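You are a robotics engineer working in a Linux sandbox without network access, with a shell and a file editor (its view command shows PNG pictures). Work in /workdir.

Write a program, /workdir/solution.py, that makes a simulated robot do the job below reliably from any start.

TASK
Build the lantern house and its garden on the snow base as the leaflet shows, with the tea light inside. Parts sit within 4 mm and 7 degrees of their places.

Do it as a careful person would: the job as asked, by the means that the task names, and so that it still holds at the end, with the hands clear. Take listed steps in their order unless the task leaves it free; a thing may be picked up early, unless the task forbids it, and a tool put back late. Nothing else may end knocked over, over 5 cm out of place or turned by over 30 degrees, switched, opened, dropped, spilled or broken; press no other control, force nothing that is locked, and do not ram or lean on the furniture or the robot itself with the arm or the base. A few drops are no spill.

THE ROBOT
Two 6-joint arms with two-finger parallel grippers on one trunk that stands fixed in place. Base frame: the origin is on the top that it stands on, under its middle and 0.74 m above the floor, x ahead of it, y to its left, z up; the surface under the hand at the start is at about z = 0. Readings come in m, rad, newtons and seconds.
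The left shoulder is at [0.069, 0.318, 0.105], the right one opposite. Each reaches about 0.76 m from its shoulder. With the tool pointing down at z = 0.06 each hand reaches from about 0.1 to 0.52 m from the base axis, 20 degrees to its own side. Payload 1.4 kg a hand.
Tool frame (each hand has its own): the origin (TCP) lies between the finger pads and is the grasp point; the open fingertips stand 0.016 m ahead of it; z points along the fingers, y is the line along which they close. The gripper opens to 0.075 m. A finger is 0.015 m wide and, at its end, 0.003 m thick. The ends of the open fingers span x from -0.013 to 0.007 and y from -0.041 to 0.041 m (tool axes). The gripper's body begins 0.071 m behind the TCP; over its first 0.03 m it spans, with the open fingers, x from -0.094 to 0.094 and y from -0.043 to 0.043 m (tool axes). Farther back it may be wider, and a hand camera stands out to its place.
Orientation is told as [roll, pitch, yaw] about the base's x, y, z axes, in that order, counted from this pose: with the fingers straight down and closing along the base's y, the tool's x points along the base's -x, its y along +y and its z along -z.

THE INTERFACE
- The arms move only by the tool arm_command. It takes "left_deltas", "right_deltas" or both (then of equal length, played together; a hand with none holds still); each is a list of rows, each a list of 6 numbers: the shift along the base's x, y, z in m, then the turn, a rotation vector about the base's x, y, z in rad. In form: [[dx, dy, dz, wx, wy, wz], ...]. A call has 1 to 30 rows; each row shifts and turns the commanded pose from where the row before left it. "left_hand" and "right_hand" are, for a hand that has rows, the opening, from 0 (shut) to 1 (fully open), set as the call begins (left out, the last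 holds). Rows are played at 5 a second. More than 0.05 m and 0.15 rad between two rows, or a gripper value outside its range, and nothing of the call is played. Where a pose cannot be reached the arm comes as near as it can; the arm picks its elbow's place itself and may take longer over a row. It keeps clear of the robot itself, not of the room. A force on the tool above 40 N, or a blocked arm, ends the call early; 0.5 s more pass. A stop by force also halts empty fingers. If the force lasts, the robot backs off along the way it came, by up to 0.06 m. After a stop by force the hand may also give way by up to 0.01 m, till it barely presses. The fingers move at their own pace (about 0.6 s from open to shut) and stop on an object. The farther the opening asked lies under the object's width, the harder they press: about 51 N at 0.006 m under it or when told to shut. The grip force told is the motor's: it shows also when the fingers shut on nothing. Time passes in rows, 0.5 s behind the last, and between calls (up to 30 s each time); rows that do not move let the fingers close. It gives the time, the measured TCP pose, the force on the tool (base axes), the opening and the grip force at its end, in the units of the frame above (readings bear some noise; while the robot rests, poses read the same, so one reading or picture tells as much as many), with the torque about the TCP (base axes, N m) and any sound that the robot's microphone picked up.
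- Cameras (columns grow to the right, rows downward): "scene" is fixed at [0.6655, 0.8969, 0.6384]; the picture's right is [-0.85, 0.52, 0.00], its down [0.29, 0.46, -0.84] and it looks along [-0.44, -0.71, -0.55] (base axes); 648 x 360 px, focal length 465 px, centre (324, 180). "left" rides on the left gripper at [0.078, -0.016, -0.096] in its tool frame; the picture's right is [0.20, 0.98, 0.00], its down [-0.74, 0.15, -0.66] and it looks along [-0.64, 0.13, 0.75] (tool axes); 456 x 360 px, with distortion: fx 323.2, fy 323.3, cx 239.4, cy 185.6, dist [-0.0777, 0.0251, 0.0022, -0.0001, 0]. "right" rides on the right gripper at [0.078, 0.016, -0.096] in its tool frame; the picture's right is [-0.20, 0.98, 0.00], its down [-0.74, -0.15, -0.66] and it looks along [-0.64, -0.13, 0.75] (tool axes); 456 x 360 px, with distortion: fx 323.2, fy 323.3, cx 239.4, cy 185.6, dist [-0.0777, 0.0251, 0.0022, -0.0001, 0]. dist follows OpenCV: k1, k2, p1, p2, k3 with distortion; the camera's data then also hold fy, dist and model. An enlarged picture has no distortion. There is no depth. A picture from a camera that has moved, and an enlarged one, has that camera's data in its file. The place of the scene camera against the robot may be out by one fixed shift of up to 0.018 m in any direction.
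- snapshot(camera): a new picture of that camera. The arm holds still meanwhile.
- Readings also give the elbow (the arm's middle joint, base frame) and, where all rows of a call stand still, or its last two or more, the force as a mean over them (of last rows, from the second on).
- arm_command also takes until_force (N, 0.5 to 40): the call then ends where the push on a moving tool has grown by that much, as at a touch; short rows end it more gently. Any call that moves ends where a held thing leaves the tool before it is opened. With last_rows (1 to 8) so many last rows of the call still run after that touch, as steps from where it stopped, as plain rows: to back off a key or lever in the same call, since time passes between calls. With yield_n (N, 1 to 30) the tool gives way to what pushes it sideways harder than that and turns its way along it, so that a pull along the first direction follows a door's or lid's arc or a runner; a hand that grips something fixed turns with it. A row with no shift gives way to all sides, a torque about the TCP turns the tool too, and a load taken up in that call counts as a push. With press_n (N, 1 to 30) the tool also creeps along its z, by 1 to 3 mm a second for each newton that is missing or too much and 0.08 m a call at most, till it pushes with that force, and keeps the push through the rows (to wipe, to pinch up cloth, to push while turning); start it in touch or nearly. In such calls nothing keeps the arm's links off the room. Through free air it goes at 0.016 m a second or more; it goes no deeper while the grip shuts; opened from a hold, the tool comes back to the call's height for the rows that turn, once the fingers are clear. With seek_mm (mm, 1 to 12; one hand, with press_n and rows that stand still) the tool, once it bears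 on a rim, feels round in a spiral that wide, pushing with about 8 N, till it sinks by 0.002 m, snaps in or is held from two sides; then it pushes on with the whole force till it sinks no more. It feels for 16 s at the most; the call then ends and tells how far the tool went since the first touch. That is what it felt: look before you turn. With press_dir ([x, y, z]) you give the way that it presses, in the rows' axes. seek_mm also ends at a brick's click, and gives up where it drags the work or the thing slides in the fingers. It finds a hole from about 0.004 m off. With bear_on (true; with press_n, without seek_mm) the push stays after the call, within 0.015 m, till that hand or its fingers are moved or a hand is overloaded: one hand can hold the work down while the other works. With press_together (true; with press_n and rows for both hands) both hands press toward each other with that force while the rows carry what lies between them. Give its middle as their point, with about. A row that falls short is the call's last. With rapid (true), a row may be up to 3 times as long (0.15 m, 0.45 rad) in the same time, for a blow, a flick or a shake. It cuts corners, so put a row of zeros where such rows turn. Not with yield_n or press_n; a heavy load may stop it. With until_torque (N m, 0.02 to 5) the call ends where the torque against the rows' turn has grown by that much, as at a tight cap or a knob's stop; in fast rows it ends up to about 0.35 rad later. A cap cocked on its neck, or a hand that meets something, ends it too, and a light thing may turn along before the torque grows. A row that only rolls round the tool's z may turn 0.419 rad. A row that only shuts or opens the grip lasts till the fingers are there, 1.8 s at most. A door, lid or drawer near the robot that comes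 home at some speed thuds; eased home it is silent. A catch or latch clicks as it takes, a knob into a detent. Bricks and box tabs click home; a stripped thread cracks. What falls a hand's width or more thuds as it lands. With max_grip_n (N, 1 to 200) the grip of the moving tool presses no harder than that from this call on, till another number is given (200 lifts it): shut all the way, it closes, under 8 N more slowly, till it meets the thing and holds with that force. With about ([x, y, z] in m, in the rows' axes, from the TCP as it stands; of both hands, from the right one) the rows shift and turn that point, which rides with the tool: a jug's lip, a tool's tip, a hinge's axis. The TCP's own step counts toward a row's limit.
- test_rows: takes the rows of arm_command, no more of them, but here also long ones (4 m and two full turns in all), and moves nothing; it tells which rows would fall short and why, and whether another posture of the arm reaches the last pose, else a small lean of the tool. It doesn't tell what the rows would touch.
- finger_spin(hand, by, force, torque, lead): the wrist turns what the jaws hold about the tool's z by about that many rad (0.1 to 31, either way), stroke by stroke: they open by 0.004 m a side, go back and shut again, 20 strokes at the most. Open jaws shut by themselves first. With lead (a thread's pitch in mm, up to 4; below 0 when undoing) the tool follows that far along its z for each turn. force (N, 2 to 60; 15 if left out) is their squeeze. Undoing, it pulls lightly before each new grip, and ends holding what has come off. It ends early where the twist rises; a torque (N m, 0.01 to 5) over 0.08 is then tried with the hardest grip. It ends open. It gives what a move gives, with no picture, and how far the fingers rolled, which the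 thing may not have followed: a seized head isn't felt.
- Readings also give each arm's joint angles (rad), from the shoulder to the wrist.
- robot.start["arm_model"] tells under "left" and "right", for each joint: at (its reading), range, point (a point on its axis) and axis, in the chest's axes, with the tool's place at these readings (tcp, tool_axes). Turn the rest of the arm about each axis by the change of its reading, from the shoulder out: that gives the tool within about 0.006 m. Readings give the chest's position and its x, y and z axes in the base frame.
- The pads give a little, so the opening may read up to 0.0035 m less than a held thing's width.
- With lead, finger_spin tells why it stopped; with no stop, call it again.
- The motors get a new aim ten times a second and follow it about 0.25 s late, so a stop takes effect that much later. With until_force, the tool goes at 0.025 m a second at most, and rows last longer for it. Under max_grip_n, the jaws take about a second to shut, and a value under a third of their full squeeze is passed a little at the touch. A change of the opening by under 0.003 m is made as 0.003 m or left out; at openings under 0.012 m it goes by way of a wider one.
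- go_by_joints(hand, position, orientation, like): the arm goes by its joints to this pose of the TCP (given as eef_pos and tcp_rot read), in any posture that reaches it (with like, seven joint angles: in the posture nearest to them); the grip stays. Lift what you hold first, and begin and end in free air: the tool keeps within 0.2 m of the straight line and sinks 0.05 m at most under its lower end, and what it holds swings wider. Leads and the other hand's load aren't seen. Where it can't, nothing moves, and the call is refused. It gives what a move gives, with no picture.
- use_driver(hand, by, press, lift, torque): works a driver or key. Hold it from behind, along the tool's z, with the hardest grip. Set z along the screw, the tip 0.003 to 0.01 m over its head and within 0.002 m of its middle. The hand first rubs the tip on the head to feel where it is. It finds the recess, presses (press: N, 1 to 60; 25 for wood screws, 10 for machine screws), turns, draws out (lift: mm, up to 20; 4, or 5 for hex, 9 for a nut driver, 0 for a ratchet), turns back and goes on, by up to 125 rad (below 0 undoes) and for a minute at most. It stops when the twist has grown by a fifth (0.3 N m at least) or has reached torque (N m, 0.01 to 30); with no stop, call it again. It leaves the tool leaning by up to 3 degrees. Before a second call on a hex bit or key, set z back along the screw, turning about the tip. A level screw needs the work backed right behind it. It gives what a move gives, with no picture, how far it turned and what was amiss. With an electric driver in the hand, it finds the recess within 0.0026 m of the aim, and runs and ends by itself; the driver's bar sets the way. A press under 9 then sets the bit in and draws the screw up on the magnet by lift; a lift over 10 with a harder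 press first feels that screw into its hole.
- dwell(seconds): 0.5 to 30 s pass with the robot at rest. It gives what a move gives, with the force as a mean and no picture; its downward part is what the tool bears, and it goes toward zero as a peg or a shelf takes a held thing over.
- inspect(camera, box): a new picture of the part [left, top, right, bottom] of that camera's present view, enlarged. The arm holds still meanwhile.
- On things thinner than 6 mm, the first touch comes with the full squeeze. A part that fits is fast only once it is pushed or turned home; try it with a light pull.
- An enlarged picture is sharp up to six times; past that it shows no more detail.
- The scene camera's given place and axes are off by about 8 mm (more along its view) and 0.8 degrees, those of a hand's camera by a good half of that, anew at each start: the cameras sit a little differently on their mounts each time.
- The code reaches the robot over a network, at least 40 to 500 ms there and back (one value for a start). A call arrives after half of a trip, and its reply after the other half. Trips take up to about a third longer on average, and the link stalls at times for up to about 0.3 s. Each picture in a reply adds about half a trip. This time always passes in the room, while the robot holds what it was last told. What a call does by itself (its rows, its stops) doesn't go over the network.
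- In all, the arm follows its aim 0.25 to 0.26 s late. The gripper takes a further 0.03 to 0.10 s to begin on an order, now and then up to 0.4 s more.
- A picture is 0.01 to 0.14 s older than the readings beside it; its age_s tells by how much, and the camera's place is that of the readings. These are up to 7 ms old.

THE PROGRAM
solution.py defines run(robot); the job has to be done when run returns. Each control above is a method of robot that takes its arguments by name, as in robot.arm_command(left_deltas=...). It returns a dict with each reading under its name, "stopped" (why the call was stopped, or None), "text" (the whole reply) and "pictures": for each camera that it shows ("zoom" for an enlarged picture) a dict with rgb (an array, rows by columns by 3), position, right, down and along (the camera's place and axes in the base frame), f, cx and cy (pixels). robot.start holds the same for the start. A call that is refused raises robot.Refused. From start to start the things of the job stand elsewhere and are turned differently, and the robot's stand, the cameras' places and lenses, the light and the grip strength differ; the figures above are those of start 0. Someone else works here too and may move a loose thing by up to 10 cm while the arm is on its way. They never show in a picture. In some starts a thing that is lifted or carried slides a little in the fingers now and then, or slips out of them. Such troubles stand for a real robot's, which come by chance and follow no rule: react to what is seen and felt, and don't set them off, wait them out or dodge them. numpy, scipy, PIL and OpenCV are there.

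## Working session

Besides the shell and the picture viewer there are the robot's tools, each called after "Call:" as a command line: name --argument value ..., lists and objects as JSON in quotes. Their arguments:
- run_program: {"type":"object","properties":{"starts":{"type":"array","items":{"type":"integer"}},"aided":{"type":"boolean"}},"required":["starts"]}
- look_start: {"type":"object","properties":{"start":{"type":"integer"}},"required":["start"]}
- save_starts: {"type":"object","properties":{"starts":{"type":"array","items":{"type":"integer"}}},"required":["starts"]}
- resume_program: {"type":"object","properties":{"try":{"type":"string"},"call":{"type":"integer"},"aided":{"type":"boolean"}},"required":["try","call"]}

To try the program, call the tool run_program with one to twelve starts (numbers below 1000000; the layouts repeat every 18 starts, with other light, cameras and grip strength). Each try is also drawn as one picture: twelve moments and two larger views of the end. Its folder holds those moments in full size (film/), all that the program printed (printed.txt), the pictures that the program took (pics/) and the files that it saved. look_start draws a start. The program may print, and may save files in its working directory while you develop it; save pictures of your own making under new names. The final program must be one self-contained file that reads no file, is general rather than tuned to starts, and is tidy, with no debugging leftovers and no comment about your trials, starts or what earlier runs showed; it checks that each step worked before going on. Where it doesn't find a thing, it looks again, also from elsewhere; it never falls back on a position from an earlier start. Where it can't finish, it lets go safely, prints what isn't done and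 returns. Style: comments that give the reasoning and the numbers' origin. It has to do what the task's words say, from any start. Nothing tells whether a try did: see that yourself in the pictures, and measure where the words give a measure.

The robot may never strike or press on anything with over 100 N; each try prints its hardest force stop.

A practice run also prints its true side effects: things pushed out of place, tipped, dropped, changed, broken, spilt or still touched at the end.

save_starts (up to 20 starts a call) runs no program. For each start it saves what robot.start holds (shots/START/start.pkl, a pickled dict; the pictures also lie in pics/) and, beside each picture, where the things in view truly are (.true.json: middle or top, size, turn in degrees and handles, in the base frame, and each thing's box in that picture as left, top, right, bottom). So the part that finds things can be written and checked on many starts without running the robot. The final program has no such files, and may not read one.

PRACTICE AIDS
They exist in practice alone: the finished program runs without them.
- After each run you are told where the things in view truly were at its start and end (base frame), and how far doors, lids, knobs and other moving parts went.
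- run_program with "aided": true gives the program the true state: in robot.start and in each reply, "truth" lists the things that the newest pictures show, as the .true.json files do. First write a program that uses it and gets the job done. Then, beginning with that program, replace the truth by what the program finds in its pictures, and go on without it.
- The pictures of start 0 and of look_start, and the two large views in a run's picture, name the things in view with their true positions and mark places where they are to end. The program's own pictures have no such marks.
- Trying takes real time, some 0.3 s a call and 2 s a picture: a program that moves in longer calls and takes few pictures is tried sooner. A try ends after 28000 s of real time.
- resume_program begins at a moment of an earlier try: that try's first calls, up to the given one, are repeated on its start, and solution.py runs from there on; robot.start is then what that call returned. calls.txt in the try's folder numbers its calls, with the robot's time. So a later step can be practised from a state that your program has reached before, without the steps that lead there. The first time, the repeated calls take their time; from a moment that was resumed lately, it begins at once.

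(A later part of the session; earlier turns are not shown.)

```bash
cd /workdir; cat src/i_grasp.py src/g_plan.py
```

```text
# ---------------------------------------------------------------- how to hold a part

LEANS = np.r_[-170:-60:10, -60:60:5, 60:181:10] * DEG     # about the closing line; below 0 the camera sinks
SPARE = 0.012                                            # the fingers open this much wider than the part
BACK = 0.05                                              # the hand comes in, and leaves, along the fingers from this far
LIFT, HOVER = 0.013, 0.028                               # over its seat, a part is clear of it; and it is carried
RELAY = 6                                                # the price of taking a part anew on its way
MEETING_ROOM = [0.15, -0.25, 0.18], [0.55, 0.25, 0.4]    # the corners of the space in which a part changes hands


def shortfall(value, least, enough):
    """A price that is nil from `enough` on, 1 at `least` and endless below."""
    return np.where(value < least, np.inf, np.clip((enough - value) / (enough - least), 0, 1) ** 2)


def cheapest(prices, count):
    """The indices of so many of the lowest prices that are not endless."""
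    return zip(*np.unravel_index(np.argsort(prices, None)[:min(count, np.isfinite(prices).sum())], prices.shape))


def eased(arm, tools, most):
    """These poses, leant outward by up to `most` where the wrist would otherwise be near its stop."""
    axis = np.cross(unit((place_of(tools) - arm_foot(arm.hand)) * LEVEL), EZ)
    options = np.stack([stepped(tools, np.concatenate([0 * axis, share * most * axis], -1)) for share in (0, 0.3, 0.6, 1)])
    best = np.minimum(arm.reach(options)[1], 0.15).argmax(0)
    return np.take_along_axis(options, np.array(best)[None, ..., None, None], 0)[0]


def backed(arm, tools, share=1.0):
    return eased(arm, tools @ shift(z=-share * BACK), share * 0.25)


def raised(arm, tools, aside=np.zeros(3)):
    return eased(arm, pose(p=aside + HOVER * EZ) @ tools, 0.1)


class Holds:
    """The ways in which an arm can hold a thing: tool poses in the thing's frame, by grip and lean, and by turn."""

    def __init__(self, arm, thing, obstacles):
        self.arm, self.thing, self.obstacles, self.known = arm, thing, obstacles, {}
        frames, self.widths, tips, price = (np.repeat(x, len(LEANS), 0) for x in zip(*thing.grips))
        leans = np.tile(LEANS, len(thing.grips))
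        self.tools = thing.guises @ (frames @ turn(1, leans) @ FINGERS_DOWN @ pose(p=tips[:, None] * EZ - FINGERTIP))[:, None]
        self.prices = np.zeros(self.tools.shape[:2])
        for k, width in enumerate(self.widths):
            balls = tool_balls(arm.hand, width + 2 * MM)
            free = clearance(apply(self.tools[k], balls[:, :3]), balls[:, 3], [(thing.body, np.eye(4), 0)])
            foot = place_of(inv(self.tools[k, 0] @ arm.mount))
            self.prices[k] = price[k] + shortfall(free, 0.3 * MM, 0.6 * MM) + (np.arctan2(norm(foot[:2]), foot[2]) / 0.5) ** 2

    def prices_at(self, T, aside=np.zeros(3)):
        return station_prices(self.arm, self.thing, T, T @ self.tools, self.widths, self.prices, self.obstacles, aside)

    def leaving(self, seat):
        """The price of leaving the thing on the seat with each hold, in the best of its turns."""
        if seat not in self.known:
            prices = self.prices_at(seat.pose, seat.aside)
            self.known[seat] = np.min([np.roll(prices, k, 1) + price for k, price in enumerate(turning_prices(self.thing, seat))], 0)
        return self.known[seat]

    def beside(self, prices, giver, hold, width):
        """Add to the lowest of these prices what it costs to come in beside the giver's gripper, shut or open, in this hold."""
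        gripper = np.vstack([tool_balls(giver.hand, width + more) for more in (0, SPARE)])
        gripper = [(Balls(gripper[:, :3], gripper[:, 3]), hold, 0)]
        totals = np.full_like(prices, np.inf)
        for k in cheapest(prices, 500):
            if prices[k] < totals.min() + 2:
                balls = tool_balls(self.arm.hand, self.widths[k[0]] + SPARE)
                free = clearance(apply(self.tools[k] @ shift(z=np.linspace(0, -BACK, 3)), balls[:, :3]), balls[:, 3], gripper)
                totals[k] = prices[k] + 8 * shortfall(free.min(), 3 * MM, 0.02)
        return totals

    def passing(self, prices, other, onward):
        """Add what it costs to pass the thing to the other arm and go on from there. That takes long to work out, so it is
        done for the cheapest hold with each grip and with the camera on either side."""
        totals, kinds = np.full_like(prices, np.inf), np.arange(len(prices))[:, None] // (len(LEANS) // 2)
        for kind in np.unique(kinds):
            for k in cheapest(np.where(kinds == kind, prices, np.inf), 1):
                totals[k] = prices[k] + other.beside(onward, self.arm, self.tools[k], self.widths[k[0]]).min()
        return totals


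def station_prices(arm, thing, T, tools, widths, prices, obstacles, aside):
    """Add to these prices what it costs to take the thing from pose T with each tool pose, or to leave it there."""
    reach = norm((place_of(tools) - arm_foot(arm.hand))[..., :2])
    prices = prices + (np.pi - tilt_of(tools)) ** 2 + (reach / 0.55) ** 4
    rooms, free = np.ones_like(prices), np.ones_like(prices)
    itself = [(thing.body, T, -4 * MM)]
    for way, more in ((lambda x: x, []), (lambda x: shift(z=LIFT) @ x, []), (lambda x: raised(arm, x, aside), []),
                      (lambda x: backed(arm, x, 0.5), itself), (lambda x: backed(arm, x), itself)):
        for width in np.unique(widths):
            k = np.nonzero(np.isfinite(prices) & (rooms > 0.04) & (free > 2 * MM) & (widths == width)[:, None])
            if len(k[0]):
                q, room = arm.reach(way(tools[k]))
                rooms[k] = np.minimum(rooms[k], room)
                have, low = gaps(arm, q, obstacles + more, width + SPARE)
                upright = tilt_of(tools[k]) > 174 * DEG      # such fingers may touch the table
                free[k] = np.min([free[k], have.min(1), low + 4 * MM * upright], 0)
    return prices + 3 * shortfall(rooms, 0.04, 0.3) + 4 * shortfall(free, 2 * MM, 0.01)


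def turning_prices(thing, seat):
    """What it costs to leave a thing on the seat in each of its guises: one that looks the wrong way is taken once more."""
    angle = np.abs(yaw_of(thing.guises))
    return np.where(angle > 1e-3, 8 + 3 * angle, 0) * (thing.has_face and seat is thing.home)


def meeting(giver, taker, hold):
    """Joint angles at which one arm can hold out its load and the other take it with this hold, or None.

    Few poses suit both wrists, so the best of many are shaken about and sifted again."""
    grips = {giver: inv(giver.arm.load.on_host), taker: hold}
    T = pose(Rotation.random(20000, RANDOM).as_matrix(), RANDOM.uniform(*MEETING_ROOM, (20000, 3)))
    for size in (0.3, 0.2, 0.1, 0):
        room = np.min([each.arm.reach(T @ grip @ shift(z=-back))[1] for each, grip in grips.items() for back in (0, BACK)], 0)
        order = np.argsort((np.pi - tilt_of(T @ hold)) ** 2 + 5 * T[:, 2, 3] - 15 * np.minimum(room, 0.3))[:500]
        T = np.repeat(T[order], 10, 0) if size else T[order[room[order] > 0.1]]
        T = stepped(T, RANDOM.normal(size=(len(T), 6)) * size * np.repeat([0.2, 1], 3))
        T[:, :3, 3] = np.clip(place_of(T), *MEETING_ROOM)
    postures = [each.arm.reach(T @ grip)[0] for each, grip in grips.items()]
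    free = np.min([gaps(each.arm, q, each.obstacles, FULL_GAP, each.arm.cargo())[0].min(1) for each, q in zip(grips, postures)], 0)
    for giving, taking in zip(*(q[free > TRAVEL_GAP] for q in postures)):
        (a, a_radii), (b, b_radii) = giver.arm.balls(giving, FULL_GAP), taker.arm.balls(taking, FULL_GAP)
        apart = cdist(a, b) - a_radii[:, None] - b_radii
        if min(apart[:LINK_COUNT].min(), apart[:, :LINK_COUNT].min()) > 0.03:
            print("  meet", len(T), (free > TRAVEL_GAP).sum(), place_of(forward(giver.arm.hand, giving)).round(2), joint_room(np.array([giving, taking])).round(2))
            return giving
    print("  meet", len(T), (free > TRAVEL_GAP).sum())


# ---------------------------------------------------------------- keeping clear

CEILING = 0.125                                          # no loose thing is taller, so a hand above it is safe from moved ones
TRAVEL_GAP = 0.02
JOINT_LEVER = np.array([0.35, 0.4, 0.3, 0.2, 0.18, 0.1])  # about how far the hand moves with a radian of each joint
# The foot, shoulder and upper arm are as big as test_rows shows the robot to take them.
FOOT = Body(block(70, 204, 57), rod(43, 0, 105))
SHOULDER_RADIUS, UPPER_ARM_RADIUS = 0.047, 0.038
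MAST = Body(rod(50, 0, 90), rod(42, 0, 700, at=spot(0, 0, 60) @ turn(1, -0.29)))
WALL = Body(block(2400, 400, 1200))
STAND = Body(block(420, 190, 50))
# The cameras cannot look behind the robot, where walls and shelves may stand; the arms stay out of there.
UNSEEN = [(WALL, spot(-430, 0, 0, 90), 0)] + [(WALL, spot(x, s * y, 0), 0) for s in (1, -1) for x, y in ((-1250, 630), (0, 960))]


def foot_pose(hand):
    return pose(p=arm_foot(hand) * LEVEL)


def own_gaps(arm, q, centres, radii):
    """The least gap between the hand's balls and the arm's own foot, shoulder and upper arm."""
    hand, radii = centres[:, LINK_COUNT - 3:], radii[LINK_COUNT - 3:]
    upper = apply(inv(link_frames(arm.hand, q)[0]), hand)
    from_axis = upper - np.clip(upper[..., 2:], 0, UPPER_ARM) * EZ
    apart = np.minimum(norm(upper) - SHOULDER_RADIUS, norm(from_axis) - UPPER_ARM_RADIUS) - radii
    return np.minimum(clearance(hand, radii, [(FOOT, foot_pose(arm.hand), 0)]), apart.min(1))


def gaps(arm, q, obstacles, gap, load=None):
    """For each posture, the gaps to each of the obstacles, the arm itself and the table, and its lowest height.

    The robot keeps clear of itself by its readings. Mostly it lets the hand go 2 mm nearer than these shapes say, but at
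    the fingertips it may want up to 10 mm more; so the margin grows with each posture that it has refused."""
    centres, radii = arm.balls(q, gap, load)
    low = (centres[..., 2] - radii)[:, 2:].min(1)         # the first two balls belong to the shoulder
    own = own_gaps(arm, q, centres, radii)
    near = own < 0.035
    if near.any():
        readings = arm.readings_of(q[near])
        own[near] = np.minimum(own[near], own_gaps(arm, readings, *arm.balls(readings, gap)) + (2 - 4 * len(arm.refused[:3])) * MM)
    refused = [norm((q - each) * JOINT_LEVER) - 0.02 for each in arm.refused]
    return np.column_stack([clearances(centres, radii, obstacles), own, low + 5 * MM, *refused]), low


def dense(corners, spacing=0.006):
    """Postures close together on the straight lines between these."""
    lengths = np.r_[0, np.cumsum(norm(np.diff(corners, axis=0) * JOINT_LEVER))]
    at = np.linspace(0, lengths[-1], int(lengths[-1] / spacing) + 2)
    return np.stack([np.interp(at, lengths, joint) for joint in np.transpose(corners)], 1)


def paced(hand, path, strides=0.04):
    """Rows along a dense path that move the hand by `strides` at most, and less at its start and end."""
    T = forward(hand, path)
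    steps = step_between(T[:-1], T[1:])
    lengths = np.maximum(norm(steps[:, :3]), 0.3 * norm(steps[:, 3:])) + 1e-9
    gone = np.cumsum(lengths)
    strides = np.minimum(strides, 0.008 + 0.5 * np.minimum(gone, gone[-1] - gone))
    rows = np.r_[0, np.cumsum(lengths / strides)]
    at = np.linspace(0, rows[-1], int(rows[-1]) + 2)[1:]
    return np.stack([np.interp(at, rows, joint) for joint in path.T], 1)


def lifted(arm, q, count):
    """Postures above this one. The wrist cannot point straight down high up, so they also lean outward and draw in."""
    T = forward(arm.hand, q)
    out = unit((place_of(T) - arm_foot(arm.hand)) * LEVEL)
    rise, lean, draw = RANDOM.uniform([0.015, -0.3, -0.3], [0.2, 1, 1], (count, 3)).T
    lean, draw = (np.maximum(x, 0)[:, None] * rise[:, None] for x in (lean, draw))
    q, room = arm.reach(stepped(T, np.c_[rise[:, None] * EZ - draw * out, 5 * lean * np.cross(out, EZ)]))
    return q[room > 0.03]


def route(arm, start, goal, obstacles, gap, load=None):
    """Rows of joint angles from start to goal, or None.

    Away from both ends they keep a wide gap and stay high; where that finds no way, a smaller `share` of both will do."""
    ends = np.array([start, goal])
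    end_poses, (end_gaps, end_lows) = forward(arm.hand, ends), gaps(arm, ends, obstacles, gap, load)
    end_gaps = np.minimum(end_gaps, np.maximum(end_gaps.min(1, keepdims=True), 4 * MM))[:, None]
    least_room = min(0.03, joint_room(ends).min() - 0.01)

    def leeway(q):
        """The gap at each posture, or -1 where it is too small or the hand too low."""
        apart = step_between(end_poses[:, None], forward(arm.hand, q))
        turned_by = 0.05 * norm(apart[..., 3:])
        gain = 0.1 * share * (norm(apart[..., :3]) + turned_by)[..., None]
        needed = (np.minimum(end_gaps, share * end_gaps) - 2 * MM + gain).min(0)
        floor = (end_lows[:, None] - 0.012 + share * (1.2 * norm(apart[..., :2]) + turned_by)).min(0)
        have, low = gaps(arm, q, obstacles, gap, load)
        free = (have >= np.minimum(needed, TRAVEL_GAP)).all(1) & (low >= np.minimum(floor, CEILING)) & (joint_room(q) > least_room)
        return np.where(free, np.maximum(have.min(1), 0), -1)

    for spread, share in ((0.1, 0.85), (0.3, 0.7), (0.2, 0.55), (0.6, 0.55), (0.3, 0.4)):
        above = np.vstack([ends, lifted(arm, start, 50), lifted(arm, goal, 50)])
        a, b = RANDOM.choice(above, (2, 100))
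        nodes = np.vstack([above[2:], a + RANDOM.random((100, 1)) * (b - a) + RANDOM.normal(0, spread, (100, 6))])
        nodes = np.vstack([ends, nodes[leeway(nodes) >= 0]])
        lengths, checked = cdist(nodes * JOINT_LEVER, nodes * JOINT_LEVER) + 0.01, np.zeros((len(nodes),) * 2, bool)
        for _ in range(120):
            following = dijkstra(lengths, indices=1, return_predecessors=True)[1]
            chain = [0]
            while following[chain[-1]] >= 0:
                chain.append(following[chain[-1]])
            if chain[-1] != 1:
                break
            for i, j in zip(chain, chain[1:]):
                blocked = [] if checked[i, j] else leeway(dense(nodes[[i, j]], 0.012)) < 0
                if any(blocked):
                    lengths[i, j] = lengths[j, i] = np.inf
                    near = i if blocked.argmax() <= blocked[::-1].argmax() else j
                    lengths[near, ~checked[near]] *= 1.25     # other ways from beside an obstacle are likely to meet it too
                    lengths[:, near] = lengths[near]
                    break
                checked[i, j] = checked[j, i] = True
            else:
                path = dense(nodes[chain])
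                return paced(arm.hand, path, np.clip(1.2 * leeway(path)[1:], 0.01, 0.04))


# ---------------------------------------------------------------- where to look from

def views(arm, points, obstacles, distances):
    """Free postures above the ceiling that look at some of the points, and which points each of them shows."""
    count = 60000
    azimuth, roll, tilt, distance, up, aside = RANDOM.uniform([0, 0, 0.1, distances[0], 0, -0.2],
                                                              [2 * np.pi, 2 * np.pi, 1.15, distances[1], 0.35, 0.2], (count, 6)).T
    cameras = (pose(p=RANDOM.choice(points, count)) @ turn(2, azimuth) @ turn(1, np.pi - tilt) @ turn(2, roll)
               @ shift(z=-distance) @ turn(0, -up) @ turn(1, aside))
    q, room = arm.reach(cameras @ inv(arm.mount))
    q, cameras = q[room > 0.1][:800], cameras[room > 0.1][:800]
    have, low = gaps(arm, q, obstacles, arm.gap, arm.cargo())
    free = (have.min(1) > TRAVEL_GAP) & (low > CEILING + arm.doubt)
    q, seen = q[free], apply(inv(cameras[free]), points)
    margin = cv2.dilate(np.pad(arm.blind(arm.gap, arm.lens)[1:-1, 1:-1], 1, constant_values=1), np.ones((21, 21), np.uint8))
    return q, (sample(margin, arm.lens.pixels(seen), outside=1) < 0.01) & (norm(seen) < 1.5 * distances[1])


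def viewpoints(arm, points, distances, obstacles, screens):
    """Such postures, which points each shows past the screens, and the lines from the points to the cameras."""
    q, shown = (x[:200] for x in views(arm, points, obstacles, distances))
    eyes = place_of(forward(arm.hand, q) @ arm.mount)
    covered = hidden(np.repeat(eyes, len(points), 0), np.tile(points, (len(eyes), 1)), [*screens, (MAST, np.eye(4), 0)])
    return q, shown & ~covered.reshape(shown.shape), eyes - points.mean(0)
```

```bash
cd /workdir; cat src/f_arm.py src/d_tool.py
```

```text
# ---------------------------------------------------------------- an arm as it truly stands
# The motors read each joint a few degrees off, shoulder and elbow sag with reach, and the camera sits a little off
# its mount. These fourteen errors are fitted to pictures of the fingers and of the base.

USUAL_ERRORS = np.r_[np.zeros(6), 0.04, 0.03, np.zeros(6)]
ERROR_SPREAD = np.r_[[2.2 * DEG] * 6, 0.015, 0.015, [4 * MM] * 3, [0.4 * DEG] * 3]
PLAY = np.r_[[0.6 * MM] * 3, [0.15 * DEG] * 3]           # what such a fit leaves unexplained at the camera


def camera_pose(data):
    return pose(rot(rotvec(np.stack([data["right"], data["down"], data["along"]], 1))), data["position"])


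def joint_errors(errors, q):
    """True joint angles less their readings."""
    elbow, wrist = (x[..., None] for x in hand_reach(q))
    return errors[:6] + (elbow + wrist) * errors[6] * np.eye(6)[1] + wrist * errors[7] * np.eye(6)[2]


class Sighting:
    """Where a camera saw the base from joint readings q or, without q, its own fingers."""

    def __init__(self, arm, picture, fit, q=None):
        self.arm, self.q, self.seen = arm, q, inv(picture.pose) @ fit.pose
        play = np.diag(PLAY ** 2) * (0.01 if q is None else 1)
        spread = np.linalg.inv(fit.information + np.diag(ERROR_SPREAD[8:] ** -2) / 100) + play
        self.weight = np.linalg.inv(np.linalg.cholesky(spread))

    def miss(self, errors, base):
        mount = self.arm.nominal_mount @ stepped(np.eye(4), errors[8:])
        tool = base if self.q is None else forward(self.arm.hand, self.q + joint_errors(errors, self.q))
        return self.weight @ step_between(np.eye(4), inv(tool @ mount) @ base @ inv(self.seen))


def calibrate(arms, sightings, base):
    """Fit the arms' errors to the sightings. Gives the pose of the base, which lies flat on the table."""
    def misses(x):
        errors = {arm: USUAL_ERRORS + ERROR_SPREAD * e for arm, e in zip(arms, x[3:].reshape(len(arms), -1))}
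        T = standing(x[0] / 100, x[1] / 100, 0, x[2] / 30)
        each = [s.miss(errors[s.arm], T) for s in sightings]
        return np.concatenate([x[3:]] + [miss / (1 + miss @ miss / 40) ** 0.25 for miss in each])

    first = np.r_[100 * base[:2, 3], 30 * yaw_of(base), *[(arm.errors - USUAL_ERRORS) / ERROR_SPREAD for arm in arms]]
    x = least_squares(misses, first, xtol=1e-4, ftol=1e-4).x
    for arm, e in zip(arms, x[3:].reshape(len(arms), -1)):
        arm.errors = USUAL_ERRORS + ERROR_SPREAD * e
    return standing(x[0] / 100, x[1] / 100, 0, x[2] / 30)


def rocking(poses, point, angles):
    """The tool pose(s), rocked about one point of the tool by these angles (mrad) in ever other directions.

    Friction holds each joint up to 6 mrad short of its command. Rocking keeps all of them moving, and as it dies away
    it leaves them about in the middle of that band."""
    phases = 2.4 * np.arange(len(angles))
    turns = np.array(angles)[:, None] / 1000 * np.stack([np.cos(phases), np.sin(phases), 0.6 * np.cos(1.3 * phases)], 1)
    return stepped(poses @ pose(p=point), np.c_[0 * turns, turns]) @ pose(p=-point)


class Trouble(Exception):
    """A step did not work out."""


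class Arm:
    """One arm. Poses and joint angles are the true ones, as far as they are known, unless they are called readings."""

    def __init__(self, robot, hand):
        self.robot, self.hand = robot, hand
        self.errors, self.doubt = USUAL_ERRORS, 0.025     # doubt: how far the hand may be from where it is thought
        self.load, self.load_width = None, 0
        self.refused = []                                 # postures that the robot found too near its own body
        self.read(robot.start)
        self.command, self.trim = self.reading, np.zeros(6)
        self.lens = Lens(robot.start["pictures"][hand])
        self.nominal_mount = inv(self.reading) @ camera_pose(robot.start["pictures"][hand])

    def read(self, reply):
        R = Rotation.from_euler("xyz", reply[self.hand + "_tcp_rot"]).as_matrix()
        self.reading = pose(R, reply[self.hand + "_eef_pos"]) @ FINGERS_DOWN
        self.gap, self.force = reply[self.hand + "_finger_gap"], np.array(reply[self.hand + "_wrist_force"])

    def joints_at(self, reading):
        q = inverse(self.hand, reading)[0]
        return q + joint_errors(self.errors, q)

    def readings_of(self, q):
        return q - joint_errors(self.errors, q - joint_errors(self.errors, q))

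    @property
    def q(self):
        return self.joints_at(self.reading)

    @property
    def pose(self):
        return forward(self.hand, self.q)

    @property
    def mount(self):
        return self.nominal_mount @ stepped(np.eye(4), self.errors[8:])

    def reach(self, T):
        """Joint angles for tool poses, and how far they stay from their ends, be it truly or as read."""
        q, room = inverse(self.hand, T)
        return q, np.minimum(room, joint_room(self.readings_of(q)))

    def send(self, commands, **options):
        """Play the commanded poses, which are readings. The robot takes rows to four decimals, so each row makes up for
        the rounding of the one before."""
        rows, passed = [], []
        for goal in commands:
            for command in line(self.command, goal, 0.045, 0.14):
                rows.append(step_between(self.command, command).round(4).tolist())
                self.command = stepped(self.command, rows[-1])
                passed.append(command)
        for first in range(0, len(rows), 30):
            reply = self.robot.arm_command(**{self.hand + "_deltas": rows[first:first + 30]}, **options)
            self.read(reply)
            short = re.search(r"out of reach.*\(row (\d+): ([^;)]*)", reply["text"])
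            if short and "body" in short[2]:
                self.refused.append(self.joints_at(passed[first + int(short[1]) - 1]))
            if reply["stopped"] or "out of reach" in reply["text"]:
                self.command = self.reading
                raise Trouble(f"the {self.hand} arm stopped: {reply['stopped'] or 'a pose was out of reach'}")

    def play(self, path, rest=1):
        """Go through the joint angles, one row for each, and stand still for `rest` rows."""
        self.trim = np.zeros(6)
        self.send(forward(self.hand, self.readings_of(np.array([*path] + [path[-1]] * rest))))

    def aim(self, T):
        """The reading(s) at which the tool has pose(s) T."""
        return forward(self.hand, self.readings_of(inverse(self.hand, T)[0]))

    def follow(self, poses, stride=0.008):
        """Move the tool straight to the first of the poses, and on through the others, one row for each."""
        commands = stepped(self.aim(np.array(poses)), self.trim)
        self.send([*line(self.command, commands[0], stride, 5 * stride), *commands[1:]])

    def settle(self, T, point, within):
        """Ask again, allowing for what is missing, till this point of the tool is where it should be. Gives the miss.

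        The hand sags by 3 mm at most; with twice that, something is in its way."""
        for _ in range(4):
            self.follow(rocking(T, point, (18, 15, 12, 9, 6, 3, 0, 0)))
            miss = norm(apply(T, point[None]) - apply(self.pose, point[None]))[0]
            if not within < miss < 6 * MM:
                break
            self.trim += 0.7 * step_between(self.reading, self.aim(T))
        return miss

    def downward(self, point):
        """How the command has to move, for each metre that it sinks, so that this point of the tool pushes straight down.

        The three big joints are equally stiff springs (80 N m a radian), and they give more readily one way than another."""
        levers = (apply(forward(self.hand, self.q + 1e-4 * np.eye(6)[:3]), point[None]) - apply(self.pose, point[None]))[:, 0]
        give = levers[:, 2] @ levers
        return -give / give[2]

    def set_gap(self, gap, rows=2, **options):
        self.send([self.command] * rows, **{self.hand + "_hand": float(np.clip(gap / FULL_GAP, 0, 1))}, **options)

    def blind(self, gap, lens):
        """The pixels that the gripper covers."""
        return lens.cover([apply(inv(self.mount), lump) for lump in gripper_lumps(gap)], round(lens.focal[0] / 160))

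    def look(self, middle=None, radius=None):
        """A picture. If what lies within a radius about a place would fill less than half of it, that part enlarged."""
        size, half = self.lens.size, np.inf
        if radius:
            seen = apply(inv(self.pose @ self.mount), middle[None])[0]
            half = max(self.lens.focal[1] * radius / seen[2], size[1] / 12)
        if half < size[1] / 3:
            centre = np.clip(self.lens.pixels(seen), half, size - half)
            box = np.r_[centre - half, centre + half].astype(int).tolist()
            shot = Shot(self, self.robot.inspect(camera=self.hand, box=box)["pictures"]["zoom"])
        else:
            shot = Shot(self, self.robot.snapshot(camera=self.hand)["pictures"][self.hand])
        self.reading = shot.reading
        return shot

    def cargo(self):
        return self.load and (self.load.body, self.load.on_host)

    def holds(self, width):
        """The pads give by up to 3.5 mm."""
        return max(width - 5 * MM, 0.7 * MM) < self.gap < width + 3 * MM

    def balls(self, q, gap, load=None):
        """Centres and radii of the balls of the links, then the gripper, then a load: (body, pose in the tool)."""
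        in_tool = tool_balls(self.hand, gap)
        if load:
            skin = load[0].skin[::len(load[0].skin) // 250 + 1, 0]
            in_tool = np.vstack([in_tool, np.insert(apply(load[1], skin), 3, 0, 1)])
        groups = LINK_BALLS + (in_tool,)
        centres = [apply(T, balls[:, :3]) for T, balls in zip(link_frames(self.hand, q), groups)]
        return np.concatenate(centres, -2), np.concatenate([balls[:, 3] for balls in groups])

    def lumps(self):
        centres, radii = self.balls(self.q, self.gap)
        cube = np.stack(combinations(*[[-0.8, 0.8]] * 3), 1)
        return list(centres[:LINK_COUNT, None] + radii[:LINK_COUNT, None, None] * cube)

    def as_obstacles(self, margin, q=None):
        centres, radii = self.balls(self.q if q is None else q, self.gap)
        return [(Balls(centres[k], radii[k]), np.eye(4), margin) for k in (slice(LINK_COUNT), slice(LINK_COUNT, None))]


class Shot(Picture):
    """A picture from a hand's camera."""

    def __init__(self, arm, data):
        super().__init__(data, None)
        self.arm, self.gap = arm, arm.gap
        self.reading = camera_pose(data) @ inv(arm.nominal_mount)
        self.locate()

    def locate(self):
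        self.q = self.arm.joints_at(self.reading)
        self.pose = forward(self.arm.hand, self.q) @ self.arm.mount
        self.blind = self.arm.blind(self.gap, self.lens)

    def sight_fingers(self):
        """The camera may sit up to 9 mm off, which is more than a finger's thickness, so the fit starts from many places."""
        fingers, tool = finger_lines(self.gap), forward(self.arm.hand, self.q)
        self.blind = 0 * self.blind
        starts = self.pose @ shift(*combinations(*[np.linspace(-7, 7, 5) * MM] * 2)) @ inv(self.pose) @ tool
        fits = [Fit(fingers, tool, [self], ERROR_SPREAD[8:], self.pose, (10, 8, 5, 3, 3), start=T) for T in starts]
        fit = max(fits, key=lambda fit: fit.count)
        return [Sighting(self.arm, self, fit)] if fit.support > 0.4 else []


# ---------------------------------------------------------------- the gripper and the links
# A finger (mm, tool frame), measured in side views of the gripper. One edge runs straight along x = 6; the columns
# give z, the x of the slanted edge and the thickness.

FINGER = np.array([(16, -5.3, 2.6), (0, -19.5, 5.4), (-9.6, -29, 7.2), (-30, -49, 14.8), (-40, -60, 20),
                   (-58, -93, 28), (-70, -93, 30)]) * MM
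FINGER_EDGE = 6 * MM
FINGERTIP = np.array([-1.5, 0, 16]) * MM                 # the middle of the pads, drawn out to the tips' level


def finger_balls():
    """Balls (x, y, z, radius) that fill the finger at +y when it is shut."""
    balls = []
    for z in np.array([14.5, 9, 2, -6, -15, -25, -36, -48, -60]) * MM:
        radius = np.interp(-z, -FINGER[:, 0], FINGER[:, 2]) / 2
        far = np.interp(radius / 2 - z, -FINGER[:, 0], FINGER[:, 1])
        count = int(np.ceil((FINGER_EDGE - far - 2 * radius) / max(0.006, 1.3 * radius))) + 1
        balls += [(x, radius, z, radius) for x in np.linspace(far + radius, FINGER_EDGE - radius, count)]
    return np.array(balls)


FINGER_BALLS = finger_balls()
# The fingers' carriages reach across the gap between them, from 62 mm behind the TCP on.
PALM_BALLS = np.array([(x, y, -0.074, 0.012) for x in np.linspace(-0.083, -0.007, 6) for y in np.linspace(-0.033, 0.033, 5)]
                      + [(0.004, y, -0.067, 0.007) for y in np.linspace(-0.024, 0.024, 9)]
                      + [(-0.044, 0, z, 0.032) for z in (-0.112, -0.14, -0.17)] + [(-0.083, 0, -0.1, 0.018)])
LINK_BALLS = (np.array([(0, 0, z, 0.045) for z in np.linspace(0.05, UPPER_ARM, 5)]),
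              np.array([(x, 0, 0.06, 0.045) for x in np.linspace(0.03, FOREARM[0], 6)]),
              np.array([(0, 0, 0.035, 0.04), (0.045, 0, 0, 0.04), (0.045, 0, 0.035, 0.035)]))
LINK_COUNT = sum(map(len, LINK_BALLS))


def tool_balls(hand, gap):
    """Balls that fill the gripper with its fingers `gap` apart, and the camera on its stalk."""
    finger = FINGER_BALLS + [0, gap / 2, 0, 0]
    stalk = np.linspace([-0.01, 0, -0.12, 0.008], [0.065, -0.014 * SIDE[hand], -0.11, 0.008], 7)
    camera = [(0.084, -0.018 * SIDE[hand], -0.108, 0.019)]
    return np.vstack([finger, finger * [1, -1, 1, 1], PALM_BALLS, stalk, camera])


def finger_lines(gap):
    """The edges of both fingers that the hand's own camera sees against the table."""
    z, far, thickness = FINGER[:4].T
    outer = np.stack([0 * z + FINGER_EDGE, gap / 2 + thickness, z], 1)[::-1]
    inner = np.stack([far, 0 * z + gap / 2, z], 1)
    tip = [(FINGER_EDGE, gap / 2, z[0])]
    marks = []
    for s in (1, -1):
        marks.append(Mark((np.vstack([outer, tip]) * [1, s, 1] / MM)[::s], EX, BLACK, closed=False))
        marks.append(Mark((np.vstack([tip, inner]) * [1, s, 1] / MM)[::s], -s * EY, BLACK, closed=False))
    return Body(*marks)


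def gripper_lumps(gap):
    """Corners of convex lumps that together cover what the camera sees of its own gripper."""
    rings = [[(x, gap / 2 + y, z) for x in (FINGER_EDGE, far) for y in (0, thickness)] for z, far, thickness in FINGER]
    lumps = [np.array(a + b) * [1, s, 1] for a, b in zip(rings, rings[1:]) for s in (1, -1)]
    return lumps + [np.stack(combinations([-0.094, 0.006], [-0.046, 0.046], [-0.062, -0.08]), 1)]
```

```bash
cd /workdir; cat src/d_kit.py
```

```text
# ---------------------------------------------------------------- the kit
# Sizes are in mm, measured by fitting each shape to close pictures of the part; the places are the leaflet's.
# A part's origin is the middle of its foot. The base's x runs to the right and its y away from the garden path.

BASE_TOP, TAB, PEG_DEPTH = 20, 9.5, 10
WELL, WELL_RADIUS, WELL_DEPTH = (-5, 15), 19.7, 7
SLOTS = {"left wall": (-47.5, 15, 90), "right wall": (37.5, 15, 90), "red gable": (-5, -27, 0),
         "white gable": (-5, 57, 0), "fence": (-78, -66, 0)}
HOLES = {"star": (-98, -18), "small tree": (95, 50), "tall tree": (-98, 45), "snowman": (92, -40)}
RACK_SLOTS = {"white gable": 105, "red gable": 50, "right wall": -5, "left wall": -60, "fence": -115}
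BLOCK_TOP = 16
STAR_HOLE = (35, 0)


def spot(x, y, z, yaw=0):
    return standing(x * MM, y * MM, z * MM, yaw * DEG)


def cut(x, y, length, width, top, paint):
    """The rim of a rectangular opening in a top face."""
    return Mark([(u, v, top) for u, v in rectangle(x - length / 2, x + length / 2, y - width / 2, y + width / 2)[::-1]], EZ, paint)


def bore(x, y, radius, top, paint):
    return Mark([(u, v, top) for u, v in arc(radius, x, y, 360, 20, 18)], EZ, paint)


def ball(radius, z):
    return turned(arc(radius, 0, z, -80, 80, 17))


def peg(top):
    return turned([(3, 0), (4, 1), (4, top)], WOOD)


def plate(right_half, paint, *windows):
    """A plate on its tab. Heights count from the shoulder; the windows are printed on both faces."""
    pieces = [Solid(mirrored([(x, z + TAB) for x, z in right_half]), 5, paint),
              Solid(mirrored([(23.7, 0), (24.9, 1.2), (24.9, TAB + 1)]), 4.6, BIRCH)]
    for x0, x1, z0, z1 in windows:
        for s in (1, -1):
            pieces.append(Mark([(s * x, -s * 2.5, z + TAB) for x, z in rectangle(x0, x1, z0, z1)[::-1]], -s * EY, paint))
    return pieces


def base_body():
    slots = [cut(x, y, *((5.4, 50.4) if yaw else (50.4, 5.4)), BASE_TOP, WHITE) for x, y, yaw in SLOTS.values()]
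    holes = [bore(x, y, 4.25, BASE_TOP, WHITE) for x, y in HOLES.values()]
    path = cut(-5, -57.5, 28, 51, BASE_TOP, WHITE)
    slab = Solid(rectangle(-130, 130, 2.5, BASE_TOP), 170)  # it stands on low feet
    return Body(slab, bore(*WELL, WELL_RADIUS, BASE_TOP, WHITE), path, *slots, *holes)


def fence_body():
    pickets = [p for x in (30, 15, 0) for p in ((x + 4, 8), (x + 4, 30.5), (x, 35), (x - 4, 30.5), (x - 4, 8))]
    return Body(*plate([(36, 0), (36, 8)] + pickets[:-2], WOOD), Solid(rectangle(-36, 36, 18.5 + TAB, 24.3 + TAB), 4, WOOD))


def roof_body():
    """The ridge runs along x."""
    slopes = Solid([(0, 57.6), (57.5, 0), (60, 2.6), (0, 62.6), (-60, 2.6), (-57.5, 0)], 110, SLATE, spot(0, 0, 0, 90))
    return Body(slopes, Solid(rectangle(-55, 55, 59, 79), 18), bore(0, 0, 4.3, 79, WHITE))


def star_body():
    points = [arc((18, 7.9)[k % 2], 0, 95, 90 + 36 * k, 0, 1)[0] for k in range(10)]
    return Body(peg(89), Solid(points, 9, GOLD))


def snowman_body():
    """He looks along -y."""
    nose = turned([(2.2, 12), (0.3, 22)], ORANGE, spot(0, 0, 54.1) @ turn(0, np.pi / 2))
    return Body(peg(11), ball(18, 27.8), ball(13, 54.1), rod(11.4, 42.6, 45.7, BLUE),
                turned([(3, 66), (3, 74.5), (1.5, 76)], WOOD), nose)


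# Points of the snowman's nose, eyes and buttons, and their paints.
FACE = np.array([(0, -y, 54.1) for y in range(14, 20)]
                + [(4.7, -12, 58.5), (-4.7, -12, 58.5), (0, -16.7, 20), (0, -18.6, 27), (0, -17.6, 33.8)]) * MM
FACE_PAINTS = np.array([ORANGE] * 6 + [BLACK] * 5)


def leaflet_body():
    """The board leans back from y = -96 at its foot to y = 96 at its top."""
    return Body(Solid([(-96.5, 2), (-93, 0), (96.5, 263), (93, 265)], 420, WHITE, turn(2, np.pi / 2)))


class Seat:
    """A place for a part on a host (None for the table). A tab or peg sinks into it by `depth`; with none, the part is
    only laid there. It comes down off the place by `aside` (the host's axes), clear of its neighbours."""

    def __init__(self, host, on_host, depth=0, aside=(0, 0, 0)):
        self.host, self.on_host, self.depth, self.own_aside = host, on_host, depth * MM, np.array(aside) * MM

    @property
    def pose(self):
        return self.on_host if self.host is None else self.host.pose @ self.on_host

    @property
    def aside(self):
        return self.pose[:3, :3] @ self.own_aside


class Thing:
    """Something on the table. Its pose is kept against its `host`: the thing or the arm that bears it, if any."""

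    def __init__(self, name, body, turns=1, rests=(0,), grips=(), guises=None):
        self.name, self.body, self.grips = name, body, grips
        self.squeeze = 15 if name == "tea light" else 40  # newtons; its shell is thin plastic, and all else is wood
        self.printed = name == "leaflet" or name in SLOTS
        self.turns, self.guises = (turn(2, np.arange(n) * 2 * np.pi / n) for n in (turns, guises or turns))
        self.has_face = len(self.turns) < len(self.guises)
        self.rests = np.array([shift(z=-apply(T, body.edges[:, 0])[:, 2].min(initial=0)) @ T for T in turn(0, np.array(rests) * DEG)])
        self.host, self.on_host, self.lost = None, None, False
        self.home, self.spares, self.target = None, [], None   # its seat in the leaflet, others that fit it, the next one

    @property
    def pose(self):
        return self.on_host if self.host is None else self.host.pose @ self.on_host

    @pose.setter
    def pose(self, T):
        self.on_host = T if self.host is None else inv(self.host.pose) @ T

    @property
    def root(self):
        return self.host.root if isinstance(self.host, Thing) else self

    @property
    def placed(self):
        """Whether it has a pose at all, be it only the one where it was last seen."""
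        return self.root.on_host is not None

    @property
    def found(self):
        return self.placed and not self.root.lost

    @property
    def at_home(self):
        return self.host is self.home.host and norm(self.miss(self.home)[:3]) < 0.01

    def put(self, host, T):
        self.host, self.lost = host, False
        self.pose = T

    def level(self):
        """Lay a board flat on the table again, after looks that have placed it against one arm's posture."""
        self.pose = standing(*place_of(self.pose)[:2], 0, yaw_of(self.pose))

    def lose(self):
        self.put(None, self.pose)
        self.lost = True

    def miss(self, seat):
        """The step from the thing's place on the seat to where its middle is, for the best of its like turns."""
        middle = shift(z=self.body.middle[2])
        steps = step_between(np.eye(4), inv(seat.pose @ self.turns @ middle) @ self.pose @ middle)
        return steps[norm(steps[:, 3:]).argmin()] * [1, 1, 1, 1, 1, len(self.turns) < ROUND]


ROUND = 24                                               # a round part is tried at so many turns about its axis


def grip(z, width, price=0.0, x=0, tips=8, turn_by=0):
    """The fingers close on a point (x, z) of the part, along its y unless turned, and reach `tips` beyond it."""
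    return spot(x, 0, z, turn_by), width * MM, tips * MM, price


def kit():
    """The things by name, the parts in the leaflet's order.

    turns: in how many turns about its axis a part is the same. guises: in how many its outline alone is.
    rests: the tilts (degrees) at which it can rest.
    """
    gable = [(45, 0), (45, 65), (0, 110)]
    wall = Body(*plate([(39, 0), (39, 62.5)], RED, (4.9, 31.4, 20.5, 48.8), (-31.4, -4.9, 20.5, 48.8)))
    tea_light = Body(turned([(18, 0), (19, 1), (19, 18.3), (18, 20)]), turned([(2.8, 20), (4.5, 26), (3.2, 32), (0.5, 38)], AMBER))
    small_tree = [(16.5, 20), (16.5, 23), (9.9, 38.3), (13.1, 38.3), (5.9, 55.4), (8.5, 55.4), (1.1, 75)]
    tall_tree = [(22, 20), (22, 25), (13.3, 50), (17.5, 50), (7.85, 78), (11.3, 78), (1, 110)]
    tab_grip = grip(1.5, 49.8, 2, tips=2.5, turn_by=90)        # for a plate that lies flat
    wall_grips = [grip(52, 5), tab_grip]
    gable_grips = [grip(95, 5), grip(78, 5, 0.2), grip(62, 5, 0.5, 25), tab_grip]
    things = [
        Thing("base", base_body(), guises=2),
        Thing("leaflet", leaflet_body()),
        Thing("rack", Body(block(110, 270, BLOCK_TOP, BEECH), *(cut(0, y, 50.4, 5.4, BLOCK_TOP, BEECH) for y in RACK_SLOTS.values()))),
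        Thing("garden block", Body(block(115, 210, BLOCK_TOP, BEECH))),
        Thing("tea light", tea_light, ROUND, (0, 90), [grip(16, 38, tips=5)]),
        Thing("left wall", wall, 2, (0, 90), wall_grips),
        Thing("right wall", wall, 2, (0, 90), wall_grips),
        Thing("red gable", Body(*plate(gable, RED, (-15.2, 15.2, 0.5, 47.5), (-13.2, 13.2, 55.7, 84))), 2, (0, 90), gable_grips),
        Thing("white gable", Body(*plate(gable, WHITE, (-15.2, 15.2, 33.7, 66))), 2, (0, 90), gable_grips),
        Thing("roof", roof_body(), 2, (0,), [grip(72, 18)]),
        Thing("chimney", Body(peg(11.5), rod(8.5, 11.5, 39, ORANGE), rod(10.4, 39, 42.5)), ROUND, (0, 86, 180),
              [grip(40.5, 20.8), grip(17, 17, 3, tips=5), grip(5, 8, 3, tips=4)]),
        # A tree is held by its widest rim. Higher up, the fingertips may wedge on the cone below and press it down.
        # One that lies in a tight corner can be fetched out by its peg.
        Thing("tall tree", Body(peg(20), turned(tall_tree, DARK_GREEN)), ROUND, (0, 100),
              [grip(23, 44, tips=5), grip(50, 35, 5, tips=4), grip(9, 8, 2, tips=6)]),
        Thing("small tree", Body(peg(20), turned(small_tree, LIGHT_GREEN)), ROUND, (0, 102),
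              [grip(22, 33, tips=5), grip(38.5, 26.2, 6, tips=3), grip(9, 8, 2, tips=6)]),
        Thing("star", star_body(), 2, (0, 90), [grip(95, 9), grip(60, 8, 1), grip(45, 8, 1.5, tips=4, turn_by=90)]),
        Thing("snowman", snowman_body(), 1, (0, 102), [grip(27.8, 36, tips=7), grip(54.1, 26, 1.5, tips=5)], guises=ROUND),
        Thing("fence", fence_body(), 2, (0, 90), [grip(32, 5), grip(32, 5, 0.5, 15), grip(32, 5, 1, 28), tab_grip]),
        Thing("hat", Body(turned([(13.5, 0), (13.5, 3), (9.5, 3), (9.5, 18)], BLACK)), ROUND, (0, 105, 180),
              [grip(14, 19, tips=7), grip(1.5, 27, 5, tips=4)]),
    ]
    things = {thing.name: thing for thing in things}
    base, holes = things["base"], []
    for name, (x, y, yaw) in SLOTS.items():
        thing, outward = things[name], {"red gable": -8, "white gable": 8}.get(name, 0)
        thing.home = Seat(base, spot(x, y, BASE_TOP - TAB, yaw), TAB, (0, outward, 0))
        thing.host, thing.on_host = things["rack"], spot(0, RACK_SLOTS[name], BLOCK_TOP - TAB)
        thing.spares = [Seat(thing.host, spot(0, y, BLOCK_TOP - TAB), TAB) for y in RACK_SLOTS.values()]
    for name, (x, y) in HOLES.items():
        things[name].home = Seat(base, spot(x, y, BASE_TOP - PEG_DEPTH), PEG_DEPTH)
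        holes.append(things[name].home)
    for name in (*HOLES, "chimney"):
        things[name].spares = [Seat(base, hole.on_host, PEG_DEPTH) for hole in holes]
    # The gripper is just as wide as the way past the star, so the fence goes in leaning away by half its slot's play.
    things["fence"].home.on_host = things["fence"].home.on_host @ turn(0, 2.5 * DEG)
    things["tea light"].home = Seat(base, spot(*WELL, BASE_TOP - WELL_DEPTH), WELL_DEPTH)
    things["roof"].home = Seat(base, spot(*WELL, 73, 90))
    things["chimney"].home = Seat(things["roof"], spot(0, 0, 67.5), 11.5)
    things["hat"].home = Seat(things["snowman"], spot(0, 0, 67), 9)
    things["star"].host, things["star"].on_host = things["garden block"], spot(*STAR_HOLE, BLOCK_TOP - PEG_DEPTH)
    return things
```

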